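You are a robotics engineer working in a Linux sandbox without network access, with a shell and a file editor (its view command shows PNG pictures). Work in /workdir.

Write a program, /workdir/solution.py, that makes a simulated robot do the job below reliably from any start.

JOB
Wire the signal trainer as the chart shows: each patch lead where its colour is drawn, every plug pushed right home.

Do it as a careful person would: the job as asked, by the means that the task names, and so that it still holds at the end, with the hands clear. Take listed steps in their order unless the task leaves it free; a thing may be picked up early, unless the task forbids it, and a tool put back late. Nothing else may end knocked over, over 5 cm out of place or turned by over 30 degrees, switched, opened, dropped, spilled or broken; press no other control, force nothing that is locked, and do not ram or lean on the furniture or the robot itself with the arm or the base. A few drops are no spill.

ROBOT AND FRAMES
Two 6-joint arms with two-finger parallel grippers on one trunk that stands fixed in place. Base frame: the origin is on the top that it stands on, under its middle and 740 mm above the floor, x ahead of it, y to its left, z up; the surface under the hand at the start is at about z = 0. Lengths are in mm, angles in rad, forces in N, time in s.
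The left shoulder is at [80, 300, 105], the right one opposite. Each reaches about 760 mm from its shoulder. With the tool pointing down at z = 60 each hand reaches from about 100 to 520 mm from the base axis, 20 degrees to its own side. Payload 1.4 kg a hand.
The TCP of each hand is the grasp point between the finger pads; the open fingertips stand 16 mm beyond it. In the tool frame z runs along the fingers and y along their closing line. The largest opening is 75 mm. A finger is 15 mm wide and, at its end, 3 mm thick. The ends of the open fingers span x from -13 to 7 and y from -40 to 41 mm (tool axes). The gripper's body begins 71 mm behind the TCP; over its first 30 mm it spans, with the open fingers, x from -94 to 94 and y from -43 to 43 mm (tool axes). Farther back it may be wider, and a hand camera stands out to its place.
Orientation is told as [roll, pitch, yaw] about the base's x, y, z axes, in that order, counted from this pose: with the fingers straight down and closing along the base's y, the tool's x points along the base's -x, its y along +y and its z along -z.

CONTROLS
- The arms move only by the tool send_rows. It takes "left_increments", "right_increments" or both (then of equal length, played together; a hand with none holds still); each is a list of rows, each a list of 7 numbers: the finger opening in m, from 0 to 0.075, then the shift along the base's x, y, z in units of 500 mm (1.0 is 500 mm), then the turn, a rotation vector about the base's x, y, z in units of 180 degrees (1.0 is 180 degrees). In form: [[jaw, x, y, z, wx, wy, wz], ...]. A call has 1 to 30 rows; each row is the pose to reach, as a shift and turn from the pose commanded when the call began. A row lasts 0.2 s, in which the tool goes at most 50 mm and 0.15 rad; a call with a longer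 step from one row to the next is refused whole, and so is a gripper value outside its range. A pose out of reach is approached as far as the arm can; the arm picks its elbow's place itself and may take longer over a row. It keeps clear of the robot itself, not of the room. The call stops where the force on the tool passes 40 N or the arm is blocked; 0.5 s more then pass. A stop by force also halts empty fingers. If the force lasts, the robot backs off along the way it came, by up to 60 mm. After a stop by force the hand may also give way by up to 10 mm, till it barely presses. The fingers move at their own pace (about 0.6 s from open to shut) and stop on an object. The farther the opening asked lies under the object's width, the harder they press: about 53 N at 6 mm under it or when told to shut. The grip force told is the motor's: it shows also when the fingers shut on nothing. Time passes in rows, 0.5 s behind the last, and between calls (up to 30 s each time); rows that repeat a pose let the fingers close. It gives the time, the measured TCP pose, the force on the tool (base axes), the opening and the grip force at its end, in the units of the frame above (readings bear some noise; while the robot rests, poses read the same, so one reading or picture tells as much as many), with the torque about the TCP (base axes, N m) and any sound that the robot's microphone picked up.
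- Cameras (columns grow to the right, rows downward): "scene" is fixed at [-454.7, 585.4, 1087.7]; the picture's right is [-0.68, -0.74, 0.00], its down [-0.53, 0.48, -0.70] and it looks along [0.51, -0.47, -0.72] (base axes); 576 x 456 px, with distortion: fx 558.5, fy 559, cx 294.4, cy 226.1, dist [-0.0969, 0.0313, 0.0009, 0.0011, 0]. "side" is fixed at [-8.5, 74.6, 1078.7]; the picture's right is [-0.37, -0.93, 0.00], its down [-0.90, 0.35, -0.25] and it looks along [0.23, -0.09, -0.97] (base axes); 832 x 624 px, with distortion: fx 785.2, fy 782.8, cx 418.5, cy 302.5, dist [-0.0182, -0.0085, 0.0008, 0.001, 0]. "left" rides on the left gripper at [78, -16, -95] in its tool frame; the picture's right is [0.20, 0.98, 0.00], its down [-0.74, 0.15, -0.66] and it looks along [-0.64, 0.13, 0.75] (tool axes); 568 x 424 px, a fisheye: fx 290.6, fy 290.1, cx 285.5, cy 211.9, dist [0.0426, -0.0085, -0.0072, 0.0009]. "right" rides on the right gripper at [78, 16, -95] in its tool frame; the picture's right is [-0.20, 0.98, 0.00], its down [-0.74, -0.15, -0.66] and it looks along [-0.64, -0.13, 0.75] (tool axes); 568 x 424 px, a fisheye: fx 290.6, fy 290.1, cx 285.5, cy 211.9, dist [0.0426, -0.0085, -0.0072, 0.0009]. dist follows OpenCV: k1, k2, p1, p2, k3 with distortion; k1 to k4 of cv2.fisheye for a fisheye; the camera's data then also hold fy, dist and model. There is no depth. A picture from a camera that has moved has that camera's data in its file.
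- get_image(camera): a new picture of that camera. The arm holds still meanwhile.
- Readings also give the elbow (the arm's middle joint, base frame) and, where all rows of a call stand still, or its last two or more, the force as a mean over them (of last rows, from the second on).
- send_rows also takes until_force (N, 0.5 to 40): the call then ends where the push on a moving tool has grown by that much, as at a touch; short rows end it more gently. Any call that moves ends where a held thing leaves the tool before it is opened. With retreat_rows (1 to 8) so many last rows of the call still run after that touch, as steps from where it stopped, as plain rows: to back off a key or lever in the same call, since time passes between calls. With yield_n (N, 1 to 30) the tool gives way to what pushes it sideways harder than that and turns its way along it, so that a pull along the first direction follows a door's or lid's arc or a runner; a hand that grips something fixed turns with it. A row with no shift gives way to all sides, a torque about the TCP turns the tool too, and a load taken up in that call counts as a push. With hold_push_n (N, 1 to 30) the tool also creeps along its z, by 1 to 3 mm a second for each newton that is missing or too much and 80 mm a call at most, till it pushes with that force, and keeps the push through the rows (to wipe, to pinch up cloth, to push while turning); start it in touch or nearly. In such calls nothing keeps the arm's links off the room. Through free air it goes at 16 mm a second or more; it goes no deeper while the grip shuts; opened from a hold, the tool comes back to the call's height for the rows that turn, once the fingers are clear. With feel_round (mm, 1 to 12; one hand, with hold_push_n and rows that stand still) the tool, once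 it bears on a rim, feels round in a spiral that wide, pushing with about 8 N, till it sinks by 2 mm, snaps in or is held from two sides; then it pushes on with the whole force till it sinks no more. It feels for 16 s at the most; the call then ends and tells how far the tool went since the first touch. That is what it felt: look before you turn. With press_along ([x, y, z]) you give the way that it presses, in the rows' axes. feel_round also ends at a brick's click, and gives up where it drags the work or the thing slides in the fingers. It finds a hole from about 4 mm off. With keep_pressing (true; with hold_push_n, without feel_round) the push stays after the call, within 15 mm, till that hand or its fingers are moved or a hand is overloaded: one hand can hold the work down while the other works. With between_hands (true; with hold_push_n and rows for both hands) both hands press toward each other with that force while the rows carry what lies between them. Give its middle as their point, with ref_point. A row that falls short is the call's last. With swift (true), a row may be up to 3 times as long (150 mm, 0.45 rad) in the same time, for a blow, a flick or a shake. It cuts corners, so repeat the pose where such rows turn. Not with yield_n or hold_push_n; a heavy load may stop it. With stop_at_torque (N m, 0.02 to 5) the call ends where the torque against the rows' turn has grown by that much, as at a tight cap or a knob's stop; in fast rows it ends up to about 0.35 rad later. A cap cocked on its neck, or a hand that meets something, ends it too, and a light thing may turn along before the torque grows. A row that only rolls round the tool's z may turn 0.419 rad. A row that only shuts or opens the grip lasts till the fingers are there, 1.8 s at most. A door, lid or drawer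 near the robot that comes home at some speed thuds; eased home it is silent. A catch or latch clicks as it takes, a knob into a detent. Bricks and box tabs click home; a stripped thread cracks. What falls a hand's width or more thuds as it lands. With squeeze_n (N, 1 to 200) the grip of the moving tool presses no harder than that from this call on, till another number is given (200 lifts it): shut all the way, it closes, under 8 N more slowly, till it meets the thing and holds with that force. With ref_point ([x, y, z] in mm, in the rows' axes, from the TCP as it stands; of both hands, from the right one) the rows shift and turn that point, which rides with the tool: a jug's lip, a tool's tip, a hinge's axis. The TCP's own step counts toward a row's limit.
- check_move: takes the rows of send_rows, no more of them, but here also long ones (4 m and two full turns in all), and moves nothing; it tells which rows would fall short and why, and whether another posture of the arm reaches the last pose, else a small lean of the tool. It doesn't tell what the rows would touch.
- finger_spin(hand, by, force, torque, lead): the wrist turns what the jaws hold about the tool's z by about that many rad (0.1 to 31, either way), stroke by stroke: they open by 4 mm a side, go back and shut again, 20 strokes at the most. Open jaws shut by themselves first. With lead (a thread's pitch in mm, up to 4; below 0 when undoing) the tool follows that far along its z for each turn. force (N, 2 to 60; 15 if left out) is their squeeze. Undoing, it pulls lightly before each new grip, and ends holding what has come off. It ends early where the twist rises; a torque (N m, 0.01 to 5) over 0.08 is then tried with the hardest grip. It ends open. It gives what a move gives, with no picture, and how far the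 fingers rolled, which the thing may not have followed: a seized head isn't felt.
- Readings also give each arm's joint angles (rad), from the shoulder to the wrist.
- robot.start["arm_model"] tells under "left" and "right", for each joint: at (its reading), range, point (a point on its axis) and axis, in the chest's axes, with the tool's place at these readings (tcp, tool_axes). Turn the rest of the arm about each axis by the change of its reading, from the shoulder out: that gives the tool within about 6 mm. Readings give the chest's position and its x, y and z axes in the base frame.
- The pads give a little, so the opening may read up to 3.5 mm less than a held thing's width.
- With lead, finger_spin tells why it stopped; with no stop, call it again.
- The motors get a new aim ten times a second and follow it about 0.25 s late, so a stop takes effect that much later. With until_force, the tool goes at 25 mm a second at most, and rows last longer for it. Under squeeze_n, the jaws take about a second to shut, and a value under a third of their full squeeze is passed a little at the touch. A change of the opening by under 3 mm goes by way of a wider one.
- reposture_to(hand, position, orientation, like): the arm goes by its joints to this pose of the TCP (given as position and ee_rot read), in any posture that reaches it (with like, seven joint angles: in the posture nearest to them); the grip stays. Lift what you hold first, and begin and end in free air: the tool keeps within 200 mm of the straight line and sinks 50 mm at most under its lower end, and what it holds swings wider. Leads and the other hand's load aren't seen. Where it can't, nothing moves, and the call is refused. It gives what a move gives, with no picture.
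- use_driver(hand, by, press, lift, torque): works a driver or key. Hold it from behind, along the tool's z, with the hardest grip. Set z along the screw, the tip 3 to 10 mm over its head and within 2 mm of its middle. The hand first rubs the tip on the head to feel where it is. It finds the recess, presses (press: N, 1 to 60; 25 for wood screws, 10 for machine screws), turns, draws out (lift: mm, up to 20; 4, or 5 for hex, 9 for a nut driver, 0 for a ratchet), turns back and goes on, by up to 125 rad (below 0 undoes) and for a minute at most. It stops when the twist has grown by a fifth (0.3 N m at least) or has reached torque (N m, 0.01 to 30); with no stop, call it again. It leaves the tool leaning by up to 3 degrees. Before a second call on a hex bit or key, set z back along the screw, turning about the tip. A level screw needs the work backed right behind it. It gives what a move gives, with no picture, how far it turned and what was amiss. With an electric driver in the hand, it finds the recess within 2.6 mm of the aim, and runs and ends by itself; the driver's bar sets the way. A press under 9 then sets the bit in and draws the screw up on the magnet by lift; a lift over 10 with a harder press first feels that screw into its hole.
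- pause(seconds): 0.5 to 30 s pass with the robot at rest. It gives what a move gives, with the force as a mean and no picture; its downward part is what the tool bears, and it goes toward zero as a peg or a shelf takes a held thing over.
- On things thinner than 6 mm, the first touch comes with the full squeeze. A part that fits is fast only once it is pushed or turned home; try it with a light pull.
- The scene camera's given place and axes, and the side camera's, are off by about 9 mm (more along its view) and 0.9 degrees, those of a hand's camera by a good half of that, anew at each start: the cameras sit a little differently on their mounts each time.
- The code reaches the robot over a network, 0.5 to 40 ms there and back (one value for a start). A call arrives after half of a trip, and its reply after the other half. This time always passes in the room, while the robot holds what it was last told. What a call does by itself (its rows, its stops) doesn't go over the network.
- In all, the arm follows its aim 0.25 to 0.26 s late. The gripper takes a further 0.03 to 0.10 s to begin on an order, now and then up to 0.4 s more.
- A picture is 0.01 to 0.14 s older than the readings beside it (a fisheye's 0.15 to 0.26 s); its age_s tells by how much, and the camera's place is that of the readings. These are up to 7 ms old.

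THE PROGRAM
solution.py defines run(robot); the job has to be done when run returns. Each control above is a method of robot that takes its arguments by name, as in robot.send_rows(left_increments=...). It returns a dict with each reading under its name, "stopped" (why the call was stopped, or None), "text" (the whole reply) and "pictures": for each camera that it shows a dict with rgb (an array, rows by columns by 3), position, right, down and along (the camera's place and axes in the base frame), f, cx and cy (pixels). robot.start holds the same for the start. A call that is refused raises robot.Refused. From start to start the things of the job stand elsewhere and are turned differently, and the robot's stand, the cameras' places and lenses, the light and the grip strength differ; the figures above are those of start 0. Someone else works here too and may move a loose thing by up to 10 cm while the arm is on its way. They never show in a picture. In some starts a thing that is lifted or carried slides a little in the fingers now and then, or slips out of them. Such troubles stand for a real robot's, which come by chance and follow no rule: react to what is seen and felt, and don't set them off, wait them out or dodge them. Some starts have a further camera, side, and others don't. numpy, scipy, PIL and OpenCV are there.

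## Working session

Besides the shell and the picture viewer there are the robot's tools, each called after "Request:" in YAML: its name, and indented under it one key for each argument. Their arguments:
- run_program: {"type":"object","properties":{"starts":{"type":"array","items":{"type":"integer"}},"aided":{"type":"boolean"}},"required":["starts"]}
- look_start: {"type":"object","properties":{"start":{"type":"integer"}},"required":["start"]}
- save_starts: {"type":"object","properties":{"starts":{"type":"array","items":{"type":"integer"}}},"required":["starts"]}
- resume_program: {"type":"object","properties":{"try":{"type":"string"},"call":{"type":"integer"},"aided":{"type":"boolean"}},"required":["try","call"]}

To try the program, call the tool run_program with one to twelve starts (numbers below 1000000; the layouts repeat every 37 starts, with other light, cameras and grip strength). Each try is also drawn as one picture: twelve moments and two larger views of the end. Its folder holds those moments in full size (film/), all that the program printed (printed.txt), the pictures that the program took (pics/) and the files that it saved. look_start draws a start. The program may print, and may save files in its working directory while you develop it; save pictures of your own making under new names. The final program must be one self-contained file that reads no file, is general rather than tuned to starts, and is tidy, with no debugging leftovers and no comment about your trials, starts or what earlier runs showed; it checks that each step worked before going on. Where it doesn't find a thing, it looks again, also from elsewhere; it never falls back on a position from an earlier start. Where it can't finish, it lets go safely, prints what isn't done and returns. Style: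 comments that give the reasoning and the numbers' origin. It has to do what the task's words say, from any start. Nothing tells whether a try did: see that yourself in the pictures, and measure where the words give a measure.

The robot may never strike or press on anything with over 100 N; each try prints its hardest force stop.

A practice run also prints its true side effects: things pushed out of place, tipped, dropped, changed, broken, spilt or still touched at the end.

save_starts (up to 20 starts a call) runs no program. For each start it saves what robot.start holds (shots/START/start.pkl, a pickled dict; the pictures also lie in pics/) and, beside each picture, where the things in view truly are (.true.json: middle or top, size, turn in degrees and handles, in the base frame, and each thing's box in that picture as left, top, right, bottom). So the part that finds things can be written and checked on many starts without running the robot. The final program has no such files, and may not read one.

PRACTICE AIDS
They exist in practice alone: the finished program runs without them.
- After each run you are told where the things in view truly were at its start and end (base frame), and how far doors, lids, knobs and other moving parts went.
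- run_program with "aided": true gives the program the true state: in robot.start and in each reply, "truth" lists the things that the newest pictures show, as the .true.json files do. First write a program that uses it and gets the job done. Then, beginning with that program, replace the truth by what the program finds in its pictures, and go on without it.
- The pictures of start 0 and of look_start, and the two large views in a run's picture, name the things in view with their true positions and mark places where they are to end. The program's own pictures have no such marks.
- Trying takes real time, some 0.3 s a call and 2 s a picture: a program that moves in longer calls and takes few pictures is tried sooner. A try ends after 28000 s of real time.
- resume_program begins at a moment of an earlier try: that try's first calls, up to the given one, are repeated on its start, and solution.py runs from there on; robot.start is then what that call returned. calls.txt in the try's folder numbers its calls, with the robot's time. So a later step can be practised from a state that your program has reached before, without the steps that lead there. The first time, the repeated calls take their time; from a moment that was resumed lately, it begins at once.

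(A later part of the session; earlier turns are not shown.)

```bash
cd /workdir && ls && wc -l src/*.py && cat src/h_job.py
```

```text
__pycache__
arm.py
ba.py
build.py
crops.sh
dev.py
e50.py
e51.py
e52.py
e53.py
ed1.py
hm.py
homes.pkl
hovers.pkl
last.sh
lastpics.sh
lib.py
log.sh
mock.py
mont.py
old034
old036
old037
panel.py
pf.py
pics
po.py
pv.py
pz.py
res.sh
runs
seatfits.pkl
seats.pkl
seg.sh
shots
sm.py
solution.py
src
src_033
start0
t1.py
t10.py
t11.py
t12.py
t13.py
t14.py
t15.py
t16.py
t17.py
t18.py
t19.py
t2.py
t20.py
t21.py
t22.py
t23.py
t24.py
t25.py
t26.py
t27.py
t28.py
t29.py
t3.py
t30.py
t31.py
t32.py
t33.py
t34.py
t35.py
t36.py
t37.py
t38.py
t39.py
t4.py
t40.py
t41.py
t42.py
t43.py
t44.py
t45.py
t46.py
t5.py
t6.py
t7.py
t8.py
t9.py
tr.py
v
vw.py
   223 src/a_geom.py
   175 src/b_arm.py
   162 src/c_panel.py
   214 src/d_plug.py
   376 src/e_bench.py
    85 src/f_chart.py
   304 src/g_setup.py
   788 src/h_job.py
  2327 total


# ---------------------------------------------------------------- the job

Sighting = collections.namedtuple('Sighting', 'quality pose sure floor clutter')
Plan = collections.namedtuple('Plan', 'cost arm plug grasp tether socket slant')


def upright(grip, slack=0.):
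    """Whether a plug is held so that its pin shows and the hand can set it upright over the panel."""
    return 6 * DEG - slack < grip[3] < 36 * DEG + slack


def holding(arm):
    """Whether the fingers hold a plug's body: 12 mm across its sides, 16 across its corners."""
    return 9.5 < arm.width < 16.8


class Job(Workplace):

    def __init__(self, robot):
        super().__init__(robot)
        self.seen = {}                  # colour: poses in which its loose plugs were last seen
        self.hints = {}                 # colour: where to search first
        self.tried = collections.defaultdict(list)      # colour: where a plug was taken in vain
        self.failures = collections.Counter()           # colour: setbacks since its last plug went in
        self.tangled = set()            # colours whose second plug is better laid out anew
        self.proud = None               # sockets whose plugs were not right home when last examined
        self.colour = self.taken = None                 # the lead in work, and how its plug was taken

    def bare(self, colour):
        return [socket for socket in self.wiring[colour] if socket not in self.bench.seated]

    def filled(self, colour):
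        return [socket for socket in self.wiring[colour] if socket in self.bench.seated]

    def takers(self, colour):
        """The arms that can fill any socket that a lead still needs."""
        return [arm for arm in self.workers
                if all(self.bench.slant_for(arm, socket) for socket in self.bare(colour))] or self.workers

    # ------------------------------------------------------------ finding a plug

    def in_reach_of_lead(self, colour, points):
        """Whether a loose plug can lie at these points, given where the lead's other end is."""
        filled = self.filled(colour)
        middle, reach = (SOCKETS[filled[0]], Tether.LENGTH) if filled else (MIDDLE, 480)
        return norm(self.bench.local(points) - middle) < reach

    def plugs_in(self, view, colour, earlier=None):
        """The loose plugs of a colour in this view, the plainest first.

        A plug that is not plainly flat is only placed for sure with an earlier view from elsewhere.
        """
        bench, (x, y), starts = self.bench, np.round(view.t[:2]), []
        sights = [(v, colour_layers(v, colour) * np.dstack([v.sight] + [v.sight * 0 + 1] * 3)) for v in (view, earlier) if v]
        for floor in (0., TOP):
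            spots = grid(x - 330, x + 330, y - 330, y + 330, 1., floor + 6)
            filled = smooth(sample(sights[0][1], view.project(spots))[..., 0], 3)
            middles = spots[::3, ::3][(filled[::3, ::3] > .6) & (smooth(filled, 15)[::3, ::3] < .7)]
            middles = middles[(bench.floor(middles) == floor) & self.in_reach_of_lead(colour, middles)]
            middles = middles[bench.shown(view.t, middles)]
            starts += [(start, floor) for start in (plug_candidates(*sights[0], middles) if len(middles) else ())]
        found, clutter = [], Clutter(bench, [v for v, _ in sights])
        for start, floor in starts:
            pose, quality = fit_plug(sights[:1], start, floor, .05)
            sure = quality > .76 and floor == 0
            if not sure:
                pose, quality = max([(pose, quality), fit_plug(sights[:1], pose, floor, .7)], key=lambda fit: fit[1])
            if not sure and earlier and quality > .35:
                # It may hang higher up on the same line of sight.
                ray = view.t - pose[:3]
                both = max((fit_plug(sights, pose + np.r_[lift * ray / ray[2], 0, 0, 0], floor, 1.) for lift in (0, 8, 20)),
                           key=lambda fit: fit[1])
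                if both[1] > max(.5 if floor else .4, .7 * quality):
                    (pose, quality), sure = both, True
            # On the panel, seated plugs, cables and print can pass for a lying plug in any one view.
            if floor == 0 or (bench.shown(view.t, pose[None, :3])[0] and (sure or not earlier)
                              and quality > (.68 if colour == 'white' else .52)):
                found.append(Sighting(quality, pose, sure, floor, clutter))
        found.sort(key=lambda plug: .3 * (plug.floor > 0 and not plug.sure) - plug.quality - .1 * plug.sure)
        found = [plug for i, plug in enumerate(found) if all(norm(plug.pose[:3] - o.pose[:3]) > 11.5 for o in found[:i])]
        DBG.plugs(self, view, colour, found)  #DBG
        # Plugs fit by 0.5 to 0.9; cables, print and shadows stay under 0.45.
        return [plug for plug in found if plug.quality > (.42 if plug.sure else .48)]

    def outlooks(self, spots):
        """Postures all over the bench, as (arm, motor angles, price, how well each spot shows)."""
        bench = self.bench
        targets = bench.world(grid(-250, 71, -300, 301, 80.).reshape(-1, 3))
        for arm in self.workers:
            lens = arm.mount.at(*arm.camera())
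            lens.arm, lens.width = arm, SHUT
            sight = cv2.erode(open_sight(lens), np.ones((41, 41)), borderValue=0)
            for target in targets[[norm(spots - target).min() < 70 for target in targets]]:
                q, cost = bench.viewpoints(arm, target, (210, 260), 135, tilts=(-30, -15, 0, 15))
                for i in np.argsort(cost + 2 * bench.random.random(len(q)))[:3]:
                    if cost[i] < np.inf:
                        p, R = arm.place(q[i])
                        eye = p + R @ lens.t
                        shows = sample(sight, lens.project((spots - p) @ R)) * ramp(norm(spots - eye), 380, 260)
                        shows[shows > 0] *= bench.shown(eye, spots[shows > 0])
                        yield arm, q[i], cost[i], shows

    def search(self, colour):
        """Yields the plugs seen in one view after another, each showing the most that has not been seen yet."""
        bench = self.bench
        spots = bench.world(grid(-400, 260, -420, 421, 16.).reshape(-1, 3))
        spots[:, 2] = bench.floor(spots) + 6
        spots = spots[self.in_reach_of_lead(colour, spots) & (bench.clearance(spots) > 3)]
        # Likely places are where the plug was last known to be, and near the trainer.
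        unseen = ((.15 + ramp(norm(spots - self.hints.get(colour, bench.t)), 200, 0))
                  * (1 + 2 * ramp(box_distance(bench.local(spots), *CASE), 120, 0)))
        outlooks = list(self.outlooks(spots))
        for _ in range(min(12, len(outlooks))):
            arm, q, _, shows = outlooks.pop(np.argmax([
                shows @ unseen / (1 + .15 * cost + .1 * norm(q - arm.q) + .3 * (arm is not self.active))
                for arm, q, cost, shows in outlooks]))
            arm.jaw = SHUT
            with contextlib.suppress(Setback):
                self.travel(arm, q, 135, hold=2)
                view = self.look(arm)
                unseen *= 1 - .85 * shows
                yield self.plugs_in(view, colour)

    def jinx(self, colour, plug):
        """A surcharge for each time that taking a plug from there came to nothing."""
        return sum(3.5 for at in self.tried[colour] if norm(at - plug.pose[:3]) < 28)

    def plan(self, colour, loyalty):
        """The cheapest way to take one of the plugs seen, turn it and bring it over a socket, or None.

        A change of arms is priced at `loyalty`.
        """
        bench, plugs, plans = self.bench, self.seen[colour], []
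        # The nearer free socket comes first, so that the lead's other end is not dragged along.
        socket, other = sorted(self.wiring[colour], key=lambda i: (
            i in bench.seated, norm(bench.world(SOCKETS[i]) - plugs[0].pose[:3])))
        fixed = other in bench.seated
        for arm in self.workers:
            for slant in filter(None, [bench.slant_for(arm, socket)]):
                for plug in [plug for plug in plugs[:2] if plug.floor <= plugs[0].floor]:
                    at = plug.pose[:3]
                    anchor = bench.world(SOCKETS[other]) + 45 * UP if fixed else at - 120 * heading(plug.pose[3])
                    # Of two plugs, the one on the socket's side leaves the other uncovered.
                    covers = max(unit(o.pose[:3] - at) @ unit(bench.world(SOCKETS[socket]) - at) for o in plugs)
                    extra = (1.5 * ramp(covers, 0, .4) + loyalty * (arm is not self.active)
                             + 12 * ramp(plug.quality, .7, .4) + self.jinx(colour, plug))
                    grasps = sorted((grasp for opening in OPENINGS for grasp in bench.grasps(arm, plug, opening)),
                                    key=lambda grasp: grasp.cost)
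                    for way in (1, -1):
                        for grasp in [grasp for grasp in grasps if grasp.grip[3] * way > 0][:1]:
                            if plans and grasp.cost + extra > min(plan.cost for plan in plans):
                                continue
                            tether = Tether(arm, arm.solve(grasp.p, grasp.R), way, anchor, fixed)
                            for pivot, _, p, R, _ in bench.pivots(arm, grasp.grip, slant, at, tether)[:1]:
                                insertion = bench.insertions(arm, socket, [slant], tether.after(arm.solve(p, R)))[0][0]
                                plans.append(Plan(extra + grasp.cost + pivot + insertion, arm, plug, grasp, tether, socket, slant))
        DBG.say('plans', *['%s %s %.1f/%.1f' % (p.arm.hand, 'MP'[int(p.grasp.grip[3] > 0)], p.grasp.cost, p.cost) for p in plans])  #DBG
        return min(plans, key=lambda plan: plan.cost, default=None)

    def approach(self, colour):
        """Finds a loose plug and looks at it from close by till its pose is sure.

        Returns the plug and the plan for it, if there is one.
        """
        views, search = [], filter(None, self.search(colour))
        for attempt in range(9):
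            if not self.seen.get(colour):
                self.seen[colour], views = next(search, None), []
            if not self.seen[colour]:
                raise Lost('no loose %s plug was found' % colour)
            plan = self.plan(colour, 3. if views else .4)
            plug = plan.plug if plan else self.seen[colour][0]
            at = plug.pose[:3]
            arm = plan.arm if plan else min(self.workers, key=lambda arm: norm(at - arm.kin.base))
            views = [view for view in views if view.arm is arm and norm(view.t - at) < 260]
            if views and (plug.sure or len(views) > 2) or attempt > 7:
                self.hints[colour] = at
                return plug, plan
            arm.jaw = OPENINGS[0]
            view = self.look_at(arm, at, (150, 170, 200), plug.floor + 45, unlike=views,
                                near=plan and arm.solve(plan.grasp.p, plan.grasp.R))
            self.seen[colour] = self.plugs_in(view, colour, views[-1] if views else None) if view else []
            views += [view] if view else []

    # ------------------------------------------------------------ taking and turning it

    def hover(self, arm, plug, grasp):
        """Brings the open fingers over a plug and looks once more.

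        Returns the grasp, moved with the plug, or None if the plug is not there any more.
        """
        bench, (_, p, R, _, arm.jaw) = self.bench, grasp
        # The way down passes the trainer's edge, so it keeps aside if that is near.
        aside = np.vstack([0 * UP, 7 * heading(np.arange(8) * np.pi / 4)])
        room = bench.room(arm, arm.solve(p + aside[:, None] + np.array([[30], [50]]) * UP, R), arm.jaw, plug.floor)
        self.travel(arm, arm.solve(p + 30 * UP + aside[np.argmax(np.minimum(room.min(1), 9) - norm(aside) / 20)], R), hold=2)
        view = self.look(arm)
        layers = colour_layers(view, self.colour)
        if not bench.shown(view.t, plug.pose[None, :3])[0]:
            return grasp

        def outline(x, blur):
            poses = plug.pose + x @ np.eye(6)[[0, 1, 3]]
            return plug_fit(view, layers, poses[:, :3], plug_axes(poses), blur,
                            lambda points: sample(view.sight, view.project(points)))

        def fit(doubt):
            def score(x, blur):
                support, length = outline(x, blur)
                return support - .2 * length - ((x / doubt) ** 2).sum(1)
            x = optimise(score, np.zeros(3), doubt)
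            return np.divide(*np.add(outline(x[None], 1.5), [[0], [10]]))[0], x
        # The hand may have brushed the cable on its way; a plug that has moved far must show plainly.
        quality, x = fit(np.array([3, 3, .15]))
        if quality < .7 * plug.quality:
            quality, x = max((quality, x), fit(np.array([8, 8, .25])), key=lambda found: found[0])
        DBG.say('over it', x * [1, 1, 1 / DEG], 'q %.2f of %.2f' % (quality, plug.quality))  #DBG
        DBG.box(view, plug.pose + x @ np.eye(6)[[0, 1, 3]], 'over')  #DBG
        if quality < np.interp(norm(x[:2]), [6, 9], [.5, .75]) * plug.quality or norm(x[:2]) > 16 or abs(x[2]) > 25 * DEG:
            return None
        at, swing = plug.pose[:3], turn(2, x[2])
        moved = grasp._replace(p=at + vec(x[0], x[1], 0) + swing @ (p - at), R=swing @ R)
        q = arm.solve(moved.p, moved.R)
        return moved if arm.kin.margin(q) > .02 and bench.room(arm, q, arm.jaw, plug.floor) > -2 else grasp

    def lower(self, arm, plug, grasp):
        """Lowers the open fingers about a plug, till their tips are on the floor if it lies there."""
        _, p, R, _, opening = grasp
        touch = p + (tip_drop(R, opening) - tip_drop(R, 12)) * UP
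        arm.follow(np.vstack([arm.straight(touch + 17 * UP, R), arm.solve(touch + 7 * UP, R)]), step=7)
        DBG.say('down', arm.pose[0] - touch, arm.force)  #DBG
        for beyond in np.array([8, 8, 14]) * (p[2] - tip_drop(R, 12) < plug.floor + 4):
            if arm.force[2] > 9:        # going down freely, friction shows as 2 to 4 N
                break
            arm.glide(touch - beyond * UP, R, step=7)
< truncated lines 337-611 >
...fingers')
            mouth, up = self.sight_socket(view, socket)
            R = exp_rot(np.cross(UP, up)) @ tool_axes(side, -arm.held[3])
            arm.sounds = ''
            # The mouth takes the pin from 1.5 mm off. After two misses, the tip tries all round it.
            self.peck(arm, mouth + 2.2 * (misses > 1) * heading(2.4 * misses), R, 6 if stirs else 9)
            depth = self.press(arm, mouth, [10])
            found = depth > 7.5 or depth > 2 and self.caught(arm)
            if not found:
                # The tip stood on the panel, and that tells how far from the camera it is.
                ray = unit(held_tip(arm.held) - arm.camera()[0])
                arm.held = arm.held + np.r_[ray * .7 * np.clip(depth - 2, -5, 3) / (R @ ray)[2], 0]
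                distance_doubt, misses = .2, misses + 1
            elif self.push_home(arm, mouth):
                if not self.stands_proud(arm, socket) or doubts == 3:
                    return self.leave_in(arm, socket)
                DBG.say('== PROUD', self.colour, socket)  #DBG
                arm.grip(0.)
                doubts += 1
            if not self.withdraw(arm, mouth) and found:
                return self.leave_in(arm, socket)       # the last examination will judge it
            if found or misses % 3 == 0:
                self.stir(arm, mouth, R, (18, 26, 36, 45)[stirs % 4])
                distance_doubt, stirs = 2., stirs + 1
            # Once a cable has been in the way, the plug stays low, where it cannot get over it again.
            arm.glide(mouth + (7 if stirs else 20) * UP - R @ held_tip(arm.held), R, hold=2)
        raise Setback('the plug did not go into socket %s' % LABELS[socket])

    def insert(self, arm, socket):
        """Carries the upright plug to a socket and seats it."""
        bench = self.bench
        for _, side, _ in bench.insertions(arm, socket, arm.held[3:], arm.tether)[:1]:
            R = tool_axes(side, -arm.held[3])
            p = bench.world(SOCKETS[socket]) + 20 * UP - R @ held_tip(arm.held)
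            self.travel(arm, arm.solve(p, R), 140, hold=2)
            DBG.say('hover', bench.local(arm.pose[0]) - bench.local(p), 'side', (side - bench.yaw) / DEG, 'wound, spare', arm.tether and np.array(arm.tether.along(arm.q[None]))[1:, 0] / [DEG, 1])  #DBG
            if norm(arm.pose[0] - p) > 16:
                raise Setback('the cable holds the hand back')
            return self.seat(arm, socket, side)
        raise Setback('the hand cannot hold the plug over socket %s' % LABELS[socket])

    def let_go(self, arm):
        arm.held = arm.tether = self.taken = None
        arm.grip(24., squeeze_n=200)
        arm.glide(arm.pose[0] + np.clip(135 - arm.pose[0][2], 0, 45) * UP, step=12)

    def connect(self, colour):
        """Puts one loose plug of a lead into one of its sockets."""
        moves = doubts = 0
        while True:
            plug, plan = self.approach(colour)
            if plan and plan.grasp.cost + self.jinx(colour, plug) < (7, 10, 15, 99)[moves]:
                DBG.say('== PLAN', colour, plan.socket, plan.arm.hand, 'cost', plan.grasp.cost, plan.cost, 'slant', plan.grasp.grip[3] / DEG, 'at', self.bench.local(plug.pose[:3]), 'open', plan.grasp.opening, 'roll', plan.grasp.R[2, 1] / DEG)  #DBG
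                # If a plug does not show well from right above twice over, the fingers will tell.
                grasp = self.hover(plan.arm, plug, plan.grasp) or doubts and plan.grasp
                if grasp:
                    break
                doubts += 1
            elif moves < 3:
                self.relocate(colour, plug)
                moves += 1
            else:
                raise Lost('the %s plug lies where the hands cannot take it' % colour)
        arm = plan.arm
        self.tried[colour].append(plug.pose[:3])
        self.take(arm, plug, grasp)
        arm.tether = plan.tether
        for _ in range(3):
            smooth_swing = self.pivot(arm, plan.slant)
            plain = self.inspect(arm, np.array([3, .7, 3, 7 * DEG]), trust=10. * smooth_swing)[1]
            if upright(arm.held) and (plain or smooth_swing) and self.bench.insertions(arm, plan.socket, arm.held[3:]):
                break
        else:
            raise Setback('the plug did not turn upright')
        arm.grip(0., squeeze_n=200)
        self.insert(arm, plan.socket)
        self.failures[colour], self.tried[colour] = 0, []
        self.tangled.discard(colour)

    # ------------------------------------------------------------ checking and mending

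    def examine(self, sockets):
        """Looks at {socket: colour} from several sides and notes which have their plug.

        Returns those whose plugs stand proud.
        """
        bench, views = self.bench, []
        shown, rises, aimed = collections.defaultdict(list), collections.defaultdict(list), collections.Counter()

        def doubtful(i):
            sure = len(rises[i]) > 2 or len(rises[i]) == 2 and max(rises[i]) <= PROUD
            return aimed[i] < 3 and not (sure and max(shown[i], default=0) > .6)
        while any(map(doubtful, sockets)):
            socket = min(filter(doubtful, sockets), key=lambda i: len(rises[i]) + aimed[i])
            aimed[socket] += 1
            target = bench.world(SOCKETS[socket])
            arm = min(self.workers, key=lambda arm: norm(target - arm.kin.base) + 150 * (arm is not self.active))
            arm.jaw = SHUT
            view = self.look_at(arm, target, (220, 250), 155, unlike=views, tilts=(-35, -25, -15))
            views += [view] if view else []
            placed = view and self.place_view(view)
            if placed:
                for i, rise in self.rises(placed, sockets).items():
                    rises[i].append(rise)
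                for i, colour in sockets.items():
                    if sample(placed.sight, placed.project(SOCKETS[i] + np.outer([0, 26], UP))).all():
                        shown[i].append(standing(placed, colour_layers(placed, colour), i))
        DBG.say('== EXAMINED', len(views), {i: (np.round(np.array(shown[i]) * 10).astype(int).tolist(), np.array(rises[i]).tolist()) for i in sockets})  #DBG
        for i, colour in sockets.items():
            if max(shown[i], default=0) > .7:
                bench.seated[i] = colour
            elif len(shown[i]) > 2 and max(shown[i]) < .45:
                bench.seated.pop(i, None)
        return [i for i in sockets if i in bench.seated and len(rises[i]) > 1
                and sorted(rises[i])[(len(rises[i]) - 1) // 2] > PROUD]

    def unplug(self, socket):
        """Grips a seated plug by its sides and pulls it just out; returns arm, camera side, mouth and axes."""
        bench = self.bench
        sides = bench.yaw + bench.twists.get(socket, 0.) + np.arange(4) * np.pi / 2
        colour = bench.seated.pop(socket)
        try:
            ways = [(cost + 2 * (arm is not self.active), arm, side, slant) for arm in self.workers for cost, side, slant
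                    in bench.insertions(arm, socket, np.arange(12, 31, 3) * DEG, sides=sides, opening=24)[:1]]
            if not ways:
                raise Setback('the plug in socket %s cannot be gripped' % LABELS[socket])
            _, arm, side, slant = min(ways, key=lambda way: way[0])
            body, grip = (COLLAR_HEIGHT + HALF_BODY[0]) * UP, PAD + GRIP_BACK * vec(np.sin(slant), 0, np.cos(slant))
            R, arm.jaw = tool_axes(side, -slant), 24.
            self.travel(arm, arm.solve(bench.world(SOCKETS[socket]) + body + 40 * UP - R @ grip, R), hold=2)
            mouth, up = self.sight_socket(self.look(arm), socket)
            R = exp_rot(np.cross(UP, up)) @ R
            p = mouth + body - R @ grip
            for _ in range(3):
                arm.glide(p, R, step=7)
                DBG.say('about it', arm.pose[0] - p, arm.force)  #DBG
                if norm(arm.pose[0] - p) < 3.5 or arm.force[2] > 9:
                    break
            if norm(arm.pose[0] - p) > 7:
                raise Setback('the fingers did not get about the plug')
            arm.grip(0., squeeze_n=200)
            if not holding(arm):
                raise Setback('the fingers missed the plug')
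            p, axes = arm.pose
            arm.held = np.r_[(mouth + body - p) @ axes * [1, 0, 1], slant]
            if not self.withdraw(arm, mouth):
                raise Setback('the plug does not come out')
        except Setback:
            bench.seated[socket], arm.held = colour, None
            raise
        return arm, side, mouth, R

    def reseat(self, socket):
        """Frees the cable that is pinched under a plug."""
        DBG.say('== RESEAT', socket)  #DBG
        arm, side, mouth, R = self.unplug(socket)
        self.stir(arm, mouth, R, 26)
        arm.glide(mouth + 7 * UP - R @ held_tip(arm.held), R, hold=2)
        self.seat(arm, socket, side, stirs=1)

    def open_spot(self, arm):
        """A place for the free end of the lead in work, clear in all recent views."""
        clutters = [Clutter(self.bench, [view]) for view in self.recent]
        return self.bench.open_spot(arm, (self.filled(self.colour) + self.bare(self.colour))[0],
                                    lambda points: np.max([clutter(points) for clutter in clutters], 0),
                                    self.takers(self.colour))

    def rehang(self, colour):
        """Pulls out a lead's only seated plug, lifts the whole lead, lays its free end down in the
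        open and seats the plug again."""
        DBG.say('== REHANG', colour)  #DBG
        bench = self.bench
        self.tangled.discard(colour)
        self.examine({socket: colour for socket in self.wiring[colour]})
        if len(self.filled(colour)) != 1:
            return
        socket, spot = self.filled(colour)[0], self.open_spot(self.active or self.workers[-1])
        arm, _, mouth, _ = self.unplug(socket)
        self.seen[colour], self.hints[colour], self.tried[colour] = [], spot, []
        # With its plugs the lead hangs down 390 mm; it has to clear the arches of the others.
        self.travel(arm, bench.over(arm, mouth, (500, 470, 440), arm.q), 140)
        DBG.outside(self)  #DBG
        for place, heights in ((spot, (500, 470, 440)), (spot, (330, 300)), ((spot + mouth) / 2, (230, 200))):
            if self.advance(arm, [bench.over(arm, place, heights, arm.q)]):
                raise Setback('the lead is caught')
            DBG.say('hang', bench.local(place), bench.local(arm.pose[0]), arm.q * 100)  #DBG
            DBG.outside(self)  #DBG
        self.insert(arm, socket)

    def recover(self):
        """After a setback: lays a held plug down and lets go. Where it was taken is best, as the way
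        back unwinds its cable."""
        arm = self.active
        if arm is None:
            return
        arm.play([arm.q], touching=True, hold=0)
        for taken in (self.taken, None) if arm.held is not None and holding(arm) else ():
            with contextlib.suppress(Setback):
                p, R = (taken.p, taken.R) if taken else arm.place(self.bench.over(arm, self.open_spot(arm), (45, 60), arm.q))
                self.travel(arm, arm.solve(p + UP * max(8, 8 - (p + R @ held_tip(arm.held))[2]), R))
                break
        if arm.held is not None:
            self.hints[self.colour] = arm.pose[0] * [1, 1, 0]
        self.let_go(arm)

    # ------------------------------------------------------------ the whole job

    def attempt(self, colour, step, subject):
        """Runs one step of the work on a lead. After a setback, the hands are left free for the next."""
        DBG.check(self, colour)  #DBG
        self.colour, self.bench.restless = colour, 1.5 * min(self.failures[colour], 2)
        try:
            if self.shaken:
                self.locate_trainer()
            return step(subject)
        # A refused call, an empty choice or a degenerate fit is a setback like any other.
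        except (Setback, self.robot.Refused, LookupError, ValueError) as setback:
            DBG.setback(self, setback)  #DBG
            self.failures[colour] += 1
            if isinstance(setback, Lost) or self.failures[colour] % 4 == 3:
                self.tangled.add(colour)
            self.shaken = True
            self.recover()

    def in_time(self):
        return max(arm.reply['time'] for arm in self.arms) < 7000

    def wire(self, views):
        for colour in self.wiring:
            for view in views:
                self.seen[colour] = [plug for plug in self.plugs_in(view, colour) if plug.floor == 0]
                if self.seen[colour]:
                    break
        self.connect_all()

    def connect_all(self):
        """Works until an examination finds every plug home; a stubborn lead is put off till the next round."""
        # Leads between the middle sockets go first, before other cables lie across these. The black
        # and the white one are the hardest to see on the panel and go last.
        order = sorted(self.wiring, key=lambda colour: (
            ['black', 'white'].index(colour) if colour in ('black', 'white') else -1,
            abs(SOCKETS[list(self.wiring[colour]), 1]).sum()))
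        sockets = {socket: colour for colour in order for socket in self.wiring[colour]}
        reseated = collections.Counter()
        for patience in range(5, 60, 4):
            for colour in order:
                while self.bare(colour) and self.failures[colour] < patience and self.in_time():
                    tangled = colour in self.tangled and self.filled(colour)
                    self.attempt(colour, self.rehang if tangled else self.connect, colour)
            if len(self.bench.seated) == len(sockets):
                self.proud = self.attempt(order[0], self.examine, sockets)
                mend = [socket for socket in self.proud or () if reseated[socket] < 4]
                if self.proud is not None and not mend and len(self.bench.seated) == len(sockets):
                    return
                for socket in mend if self.in_time() else ():
                    reseated[socket] += 1
                    self.attempt(sockets[socket], self.reseat, socket)

    def finish(self):
        """Takes the hands clear and tells what is left undone."""
        DBG.say('== DONE', len(self.bench.seated), 't', DBG.robot.t)  #DBG
        if self.active:
            self.park(self.active)
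        undone = ['the %s plug is not in %s' % (colour, LABELS[i]) for colour in self.wiring for i in self.bare(colour)]
        undone += ['the plug in %s may not be right home' % LABELS[i] for i in self.proud or ()]
        print('Not done: ' + '; '.join(undone or ['no lead is plugged in']) if undone or not self.wiring
              else 'All leads are plugged in as the chart shows.')


def run(robot):
    robot = DBG.begin(robot)  #DBG
    job = Job(robot)
    try:
        job.wire(job.prepare())
    except (Setback, robot.Refused) as setback:
        print('Stopped:', setback)
    job.finish()
```

```bash
cd /workdir && sed -n 205,495p src/h_job.py
```

```text
            poses = plug.pose + x @ np.eye(6)[[0, 1, 3]]
            return plug_fit(view, layers, poses[:, :3], plug_axes(poses), blur,
                            lambda points: sample(view.sight, view.project(points)))

        def fit(doubt):
            def score(x, blur):
                support, length = outline(x, blur)
                return support - .2 * length - ((x / doubt) ** 2).sum(1)
            x = optimise(score, np.zeros(3), doubt)
            return np.divide(*np.add(outline(x[None], 1.5), [[0], [10]]))[0], x
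        # The hand may have brushed the cable on its way; a plug that has moved far must show plainly.
        quality, x = fit(np.array([3, 3, .15]))
        if quality < .7 * plug.quality:
            quality, x = max((quality, x), fit(np.array([8, 8, .25])), key=lambda found: found[0])
        DBG.say('over it', x * [1, 1, 1 / DEG], 'q %.2f of %.2f' % (quality, plug.quality))  #DBG
        DBG.box(view, plug.pose + x @ np.eye(6)[[0, 1, 3]], 'over')  #DBG
        if quality < np.interp(norm(x[:2]), [6, 9], [.5, .75]) * plug.quality or norm(x[:2]) > 16 or abs(x[2]) > 25 * DEG:
            return None
        at, swing = plug.pose[:3], turn(2, x[2])
        moved = grasp._replace(p=at + vec(x[0], x[1], 0) + swing @ (p - at), R=swing @ R)
        q = arm.solve(moved.p, moved.R)
        return moved if arm.kin.margin(q) > .02 and bench.room(arm, q, arm.jaw, plug.floor) > -2 else grasp

    def lower(self, arm, plug, grasp):
        """Lowers the open fingers about a plug, till their tips are on the floor if it lies there."""
        _, p, R, _, opening = grasp
        touch = p + (tip_drop(R, opening) - tip_drop(R, 12)) * UP
        arm.follow(np.vstack([arm.straight(touch + 17 * UP, R), arm.solve(touch + 7 * UP, R)]), step=7)
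        DBG.say('down', arm.pose[0] - touch, arm.force)  #DBG
        for beyond in np.array([8, 8, 14]) * (p[2] - tip_drop(R, 12) < plug.floor + 4):
            if arm.force[2] > 9:        # going down freely, friction shows as 2 to 4 N
                break
            arm.glide(touch - beyond * UP, R, step=7)
            DBG.say('down', arm.pose[0] - touch, arm.force)  #DBG
            if (arm.pose[0] - touch)[2] < 3:
                break
        if (arm.pose[0] - touch)[2] > 5.5:
            raise Setback('the fingers came down on something')

    def relocate(self, colour, plug):
        """Takes a hemmed-in plug as it can be had and lays it down in the open."""
        bench, at, options = self.bench, plug.pose[:3], []
        filled, takers = self.filled(colour), self.takers(colour)
        anchor = bench.world(SOCKETS[filled[0]]) if filled else at - 120 * heading(plug.pose[3])
        for arm in self.workers:
            grasp = bench.any_grasp(arm, plug)
            for price, *way in bench.clearings(arm, plug, grasp, anchor, takers)[:1] if grasp.cost < np.inf else ():
                options.append((2 * grasp.cost + price + 2 * (arm is not self.active), arm, grasp, *way))
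        if not options:
            raise Lost('the %s plug lies where the hands cannot get at it' % colour)
        price, arm, grasp, p, R, laid = min(options, key=lambda option: option[0])
        DBG.say('== MOVE', colour, arm.hand, 'cost', grasp.cost, price, 'at', bench.local(at), 'to', bench.local(laid.pose[:3]), 'open', grasp.opening, 'along', (grasp.p + grasp.R @ PAD - at) @ plug_axes(plug.pose)[:, 0])  #DBG
        self.seen[colour] = [plug._replace(sure=False)]
        grasp = self.hover(arm, plug, grasp) or self.failures[colour] % 2 and grasp
        if not grasp:
            return
        self.lower(arm, plug, grasp)
        arm.play([arm.q], touching=True, hold=0)
        arm.grip(0., squeeze_n=25)
        arm.glide(grasp.p + 20 * UP, grasp.R, step=10)
        DBG.say('got', arm.width, arm.squeeze)  #DBG
        if arm.width < 1.5:
            raise Setback('the fingers missed the plug')
        self.travel(arm, arm.solve(p + 18 * UP, R), 45)
        arm.glide(p + 2 * UP, R, step=7)
        self.let_go(arm)
        self.seen[colour] = [laid]

    def close_lightly(self, arm):
        """Shuts the fingers with 4 N, while the shoulder takes the load off their tips."""
        ease, eased = np.array([0, -.5, 0, 0, 0, 0]) * PLAY, 0
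        arm.send([arm.q + ease], touching=True)
        arm.grip(14.5, squeeze_n=200)   # too narrow for the plug to stand on its edge
        for _ in range(8):
            arm.grip(0., squeeze_n=4)
            if arm.squeeze > 9 and arm.width > 9:   # a grip can be made harder but not lighter
                arm.grip(14.8, squeeze_n=200)
            elif arm.width > 12.5 and eased < 3:    # the fingertips still rub on the table
                arm.send([arm.q + arm.lag + ease], touching=True)
                eased += 1
            else:
                break

    def take(self, arm, plug, grasp):
        """Grips a lying plug so lightly that it can still be turned between the pads."""
        self.seen[self.colour] = [other._replace(sure=False) for other in self.seen[self.colour] if other is not plug]
        self.lower(arm, plug, grasp)
        for aside in (4, -4, 4, None):
            self.close_lightly(arm)
            DBG.say('gripped', arm.pose[0] - grasp.p, arm.width, arm.squeeze)  #DBG
            if 9.5 < arm.width < 13.2:
                break
            if arm.width < 9.5 or aside is None:
                raise Setback('the plug was not gripped by its sides')
            # It is wedged on its edges and would slip out. Pushed from another side it falls flat.
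            arm.grip(22., squeeze_n=200)
            arm.glide(grasp.p + aside * grasp.R[:, 1] - 3 * UP, grasp.R, step=4)
        arm.held, self.taken = grasp.grip, grasp
        arm.glide(grasp.p + 30 * UP, grasp.R, hold=2)
        if arm.squeeze > 10 or not holding(arm):
            raise Setback('the plug was not gripped by its body')
        DBG.grip(self, arm)  #DBG

    def pivot(self, arm, goal):
        """Pushes the pin against a wall of the trainer while the hand swings over it.

        Returns whether the hand went as it should with the pin on the wall.
        """
        for _, push, p, R, grips in self.bench.pivots(arm, arm.held, goal, arm.pose[0], arm.tether)[:1]:
            before = p[0] - 12 * push
            self.travel(arm, arm.solve(before, R[0]), 75)
            if abs(arm.pose[0][2] - before[2]) > 2.5:
                arm.glide(before, R[0], step=5)
            q, tips, lag, leads = arm.solve(p, R), held_tip(grips), arm.lag, []
            for change in np.diff(q, axis=0, prepend=[arm.q]):
                lag = np.where(abs(change) > .003, PLAY * np.sign(change), lag)
                leads.append(lag)
            # The plug turns at 1 to 7 N. The push starts low and grows by what the hand is left
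            # behind, at 4 mm a newton in the soft wrist.
            force = 1.
            for stage in [(0, 1, 2), (3, 4), (5, 6), (7,)] + [(8,)] * 7:
                arm.play([arm.pushing(p[i], R[i], force * push, tips[i]) + leads[i] for i in stage], step=6, touching=True)
                i = stage[-1]
                short = p[i] + R[i] @ PAD - arm.pose[0] - arm.pose[1] @ PAD
                DBG.say('pivot', i, force, 'short', short @ push, short[2], arm.width, arm.squeeze)  #DBG
                if arm.stopped or i == 8 and short @ push < 2 or force > 9:
                    break
                force = max(force + min(2., .2 * short @ push), 0.)
            if short @ push > 18:
                raise Setback('the hand was held back from the wall')
            arm.held = turned(arm.held, [goal + np.sign(arm.held[3] - goal) * np.clip(short @ push, -6, 15) / 40])[0]
            self.stand_back(arm, push)
            DBG.say('pivoted at', self.bench.local(p[-1]), 'wound, spare', np.array(arm.tether.along(arm.q[None]))[1:, 0] / [DEG, 1])  #DBG
            return abs(short @ push) < 5
        raise Setback('no wall is in reach to turn the plug against')

    def stand_back(self, arm, push):
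        """Leaves the wall and, if there is room, tips the hand till the plug shows against the table."""
        p, R = arm.pose
        back, tilt = combos([20., 45.], np.array([0, 15, 30]) * DEG)
        p, R = p - back[:, None] * push + 12 * UP, R @ turn(1, tilt)
        behind = p + 110 * unit(apply(R, held_tip(arm.held) - arm.mount.t))
        cost = (self.bench.cost(arm, arm.solve(p, R)[:, None], 12, tether=arm.tether) + tilt + back / 100
                + 2 * ramp(self.bench.clearance(behind), 20, -10))
        best = cost.argmin()
        arm.play([arm.q, *arm.straight(p[best], R[best])], step=15, hold=2)

    def inspect(self, arm, doubt, distance_doubt=2., trust=10.):
        """Looks at the held plug and corrects its grip, which may be `doubt` off.

        One picture tells little about the tip's distance from the camera, so this has its own
        doubt. A quite different slant has to fit better by `trust` mm of outline. Returns the view,
        and whether the plug showed plainly.
        """
        if not holding(arm):
            raise Setback('the plug slipped from the fingers')
        view, before = self.look(arm), arm.held
        lens, layers = view.at(*arm.camera()), colour_layers(view, self.colour)

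        def fit(guess, doubt, distance_doubt):
            def score(x, blur):
                support, length = plug_fit(lens, layers, *held_plug(x), blur, lambda at: past_fingers(lens.t, at, 12))
                farther = norm(held_tip(x) - lens.t) - norm(held_tip(guess) - lens.t)
                return (support - .2 * length - 2 * (((x - guess) / doubt) ** 2).sum(-1)
                        - 2 * (farther / distance_doubt) ** 2)
            grip = optimise(score, guess, 1.3 * doubt, size=300)
            return score(grip[None], 1.5)[0], grip
        near = fit(before, doubt, distance_doubt)
        far = max((fit(guess, np.array([3.5, .7, 3.5, 8 * DEG]), 4.) for guess in turned(before, np.arange(-60, 101, 20) * DEG)),
                  key=lambda fit: fit[0])
        score, grip = far if far[0] > max(near[0] + trust, 10) else near
        arm.held = grip if score > 5 else before
        DBG.held(self, arm, view, self.colour, before, lens, (near[0], far[0], far[1][3] / DEG))  #DBG
        return view, score > 15

    # ------------------------------------------------------------ plugging it in

    def place_view(self, view):
        """A view in the trainer's frame, placed by the panel's print; None if cables hide that."""
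        return self.print.register(view.within(self.bench.t, self.bench.R))

    def sight_socket(self, view, socket):
        """Where the socket's mouth lies in the arm's own coordinates, and which way is truly up."""
        placed, expected = self.place_view(view), self.bench.world(SOCKETS[socket])
        if placed is None:              # the calibration alone is good to 2 mm
            DBG.say('no print')  #DBG
            return expected, UP
        mouth = view.t + view.R @ placed.R.T @ (SOCKETS[socket] - placed.t)
        self.shaken |= norm(mouth - expected) > 6
        DBG.sight(self, view, placed, socket, mouth)  #DBG
        return mouth, view.R @ placed.R.T @ UP

    def depth(self, arm, mouth):
        """How far the pin's tip is under the socket's mouth."""
        p, R = arm.pose
        return (mouth - p - R @ held_tip(arm.held))[2]

    def bear(self, arm, pose, rise, force):
        """Aims the hand `rise` mm higher than it is, on the upright through a pose, with an upward force on top."""
        goal, R = np.r_[pose[0][:2], arm.pose[0][2] + rise], pose[1]
        lead = PLAY * np.clip((arm.solve(goal + 5 * np.sign(rise) * UP, R) - arm.solve(goal, R)) / .003, -1, 1)
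        arm.play([arm.pushing(goal, R, force * UP, held_tip(arm.held)) + lead], step=5, touching=True)

    def press(self, arm, mouth, forces):
        """Pushes the plug straight down where it stands, with one force after another till it has snapped."""
        pose = arm.pose
        for force in forces:
            snapped = 'snap' in arm.sounds
            self.bear(arm, pose, -2, -force)
            DBG.say('press', force, arm.pose[0] + arm.pose[1] @ held_tip(arm.held) - mouth, arm.force, arm.sounds)  #DBG
            if snapped:
                break
        return self.depth(arm, mouth)

    def peck(self, arm, aim, R, height):
        """Lowers the pin's tip onto a point, and on till it bears with about 7 N."""
        tip = held_tip(arm.held)
        arm.glide(aim + height * UP - R @ tip, R, step=5)
        change = arm.align(tip, aim)
        start = arm.q + arm.lag - PLAY * [0, 0, 0, 1, 1, 0]
        end, lever = start.copy(), abs(arm.kin.jacobian(arm.q, tip)[2, 1])
        end[1] = arm.q[1] + change[1] + PLAY[1] + 7 * lever / STIFFNESS[1] + .005 / lever
        arm.send(np.linspace(start, end, 9), touching=True)
        DBG.say('peck', norm(change[3:5]) * 190, arm.pose[0] + arm.pose[1] @ tip - aim, arm.force)  #DBG

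    def caught(self, arm):
        """Whether the pin is in a hole: then the hand cannot be swayed, though it does not press."""
        (p, R), tip, places = arm.pose, held_tip(arm.held), []
        for force in (2.5, -2.5, 0):
            arm.play([arm.pushing(p, R, force * unit(R[:, 1] * [1, 1, 0]), tip)], touching=True)
            places.append(arm.pose[0] + arm.pose[1] @ tip)
        DBG.say('sway', norm(places[0] - places[1]))  #DBG
        return norm(places[0] - places[1]) < 7

    def push_home(self, arm, mouth):
        """Pushes until the plug snaps home. If it jams, it is gripped anew, as the socket has it.

        If it still resists, a cable is under its shoulder, and more force would only hide that.
        """
        for attempt in range(2):
            self.press(arm, mouth, (12, 14, 16, 18, 20))
            arm.play([arm.q], touching=True)
            if 'snap' in arm.sounds:
                return True
            DBG.stuck(self, arm, mouth)  #DBG
            if attempt or not self.caught(arm):
                return False
            arm.grip(17.)
            arm.grip(0.)

    def rises(self, placed, sockets):
        """{socket: how far its plug stands proud}, for those of {socket: colour} that a view shows well."""
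        layers = {colour: colour_layers(placed, colour) for colour in HUES}
        seats = {i: seat_of(seat_fit(placed, layers, i, colour), self.bench.twists.get(i, 0.)) for i, colour in sockets.items()}
        DBG.say('rises', *['%d:%.1f/%d' % (i, rise, plain * 100) for i, (plain, _, rise) in seats.items() if plain > .1])  #DBG
        return {i: rise for i, (plain, _, rise) in seats.items() if plain > .25}

    def stands_proud(self, arm, socket):
        """Opens the fingers and looks at the plug: it also snaps with a cable under its shoulder."""
        DBG.home(self, arm, self.colour, socket)  #DBG
        self.bench.twists[socket] = bearing(arm.pose[1][:, 1]) - self.bench.yaw
        arm.grip(24., squeeze_n=200)
        placed = self.place_view(self.look(arm))
        return bool(placed) and self.rises(placed, {socket: self.colour}).get(socket, 0) > PROUD

    def withdraw(self, arm, mouth):
        """Pulls the pin out, no higher than it must; the socket's springs hold it from 11 mm down.

        Returns whether it came.
        """
        pose, force = arm.pose, 6. * (self.depth(arm, mouth) > 11)
        for _ in range(10):
            depth = self.depth(arm, mouth)
            if depth < -1.5:
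                return True
            self.bear(arm, pose, 3 if depth > 11 else depth + 4, force)
            DBG.say('pull', force, self.depth(arm, mouth), arm.force)  #DBG
            force = 0. if self.depth(arm, mouth) < min(depth - 3, 11) else min(force + 4, 28)
        return False

    def stir(self, arm, mouth, R, reach):
        """Sweeps a cable off a socket, in four strokes outward with the pin's tip just over the panel.

        An arch that the plug's shoulder has carried down slips off and springs up beside it.
        """
        bench, tip, height = self.bench, R @ held_tip(arm.held), 3.5
        DBG.say('== STIR', reach)  #DBG
        for way in heading(bench.random.uniform(0, 2 * np.pi) + np.array([0, 2, 1, 3]) * np.pi / 2):
            spots = mouth + np.linspace(5, reach, 8)[:, None] * way
            free = ((bench.room(arm, arm.solve(spots - tip, R), 12, TOP, arm.held) > -2)
                    & (box_distance(bench.local(spots) * [1, 1, .5], *CASE) < -5))
```

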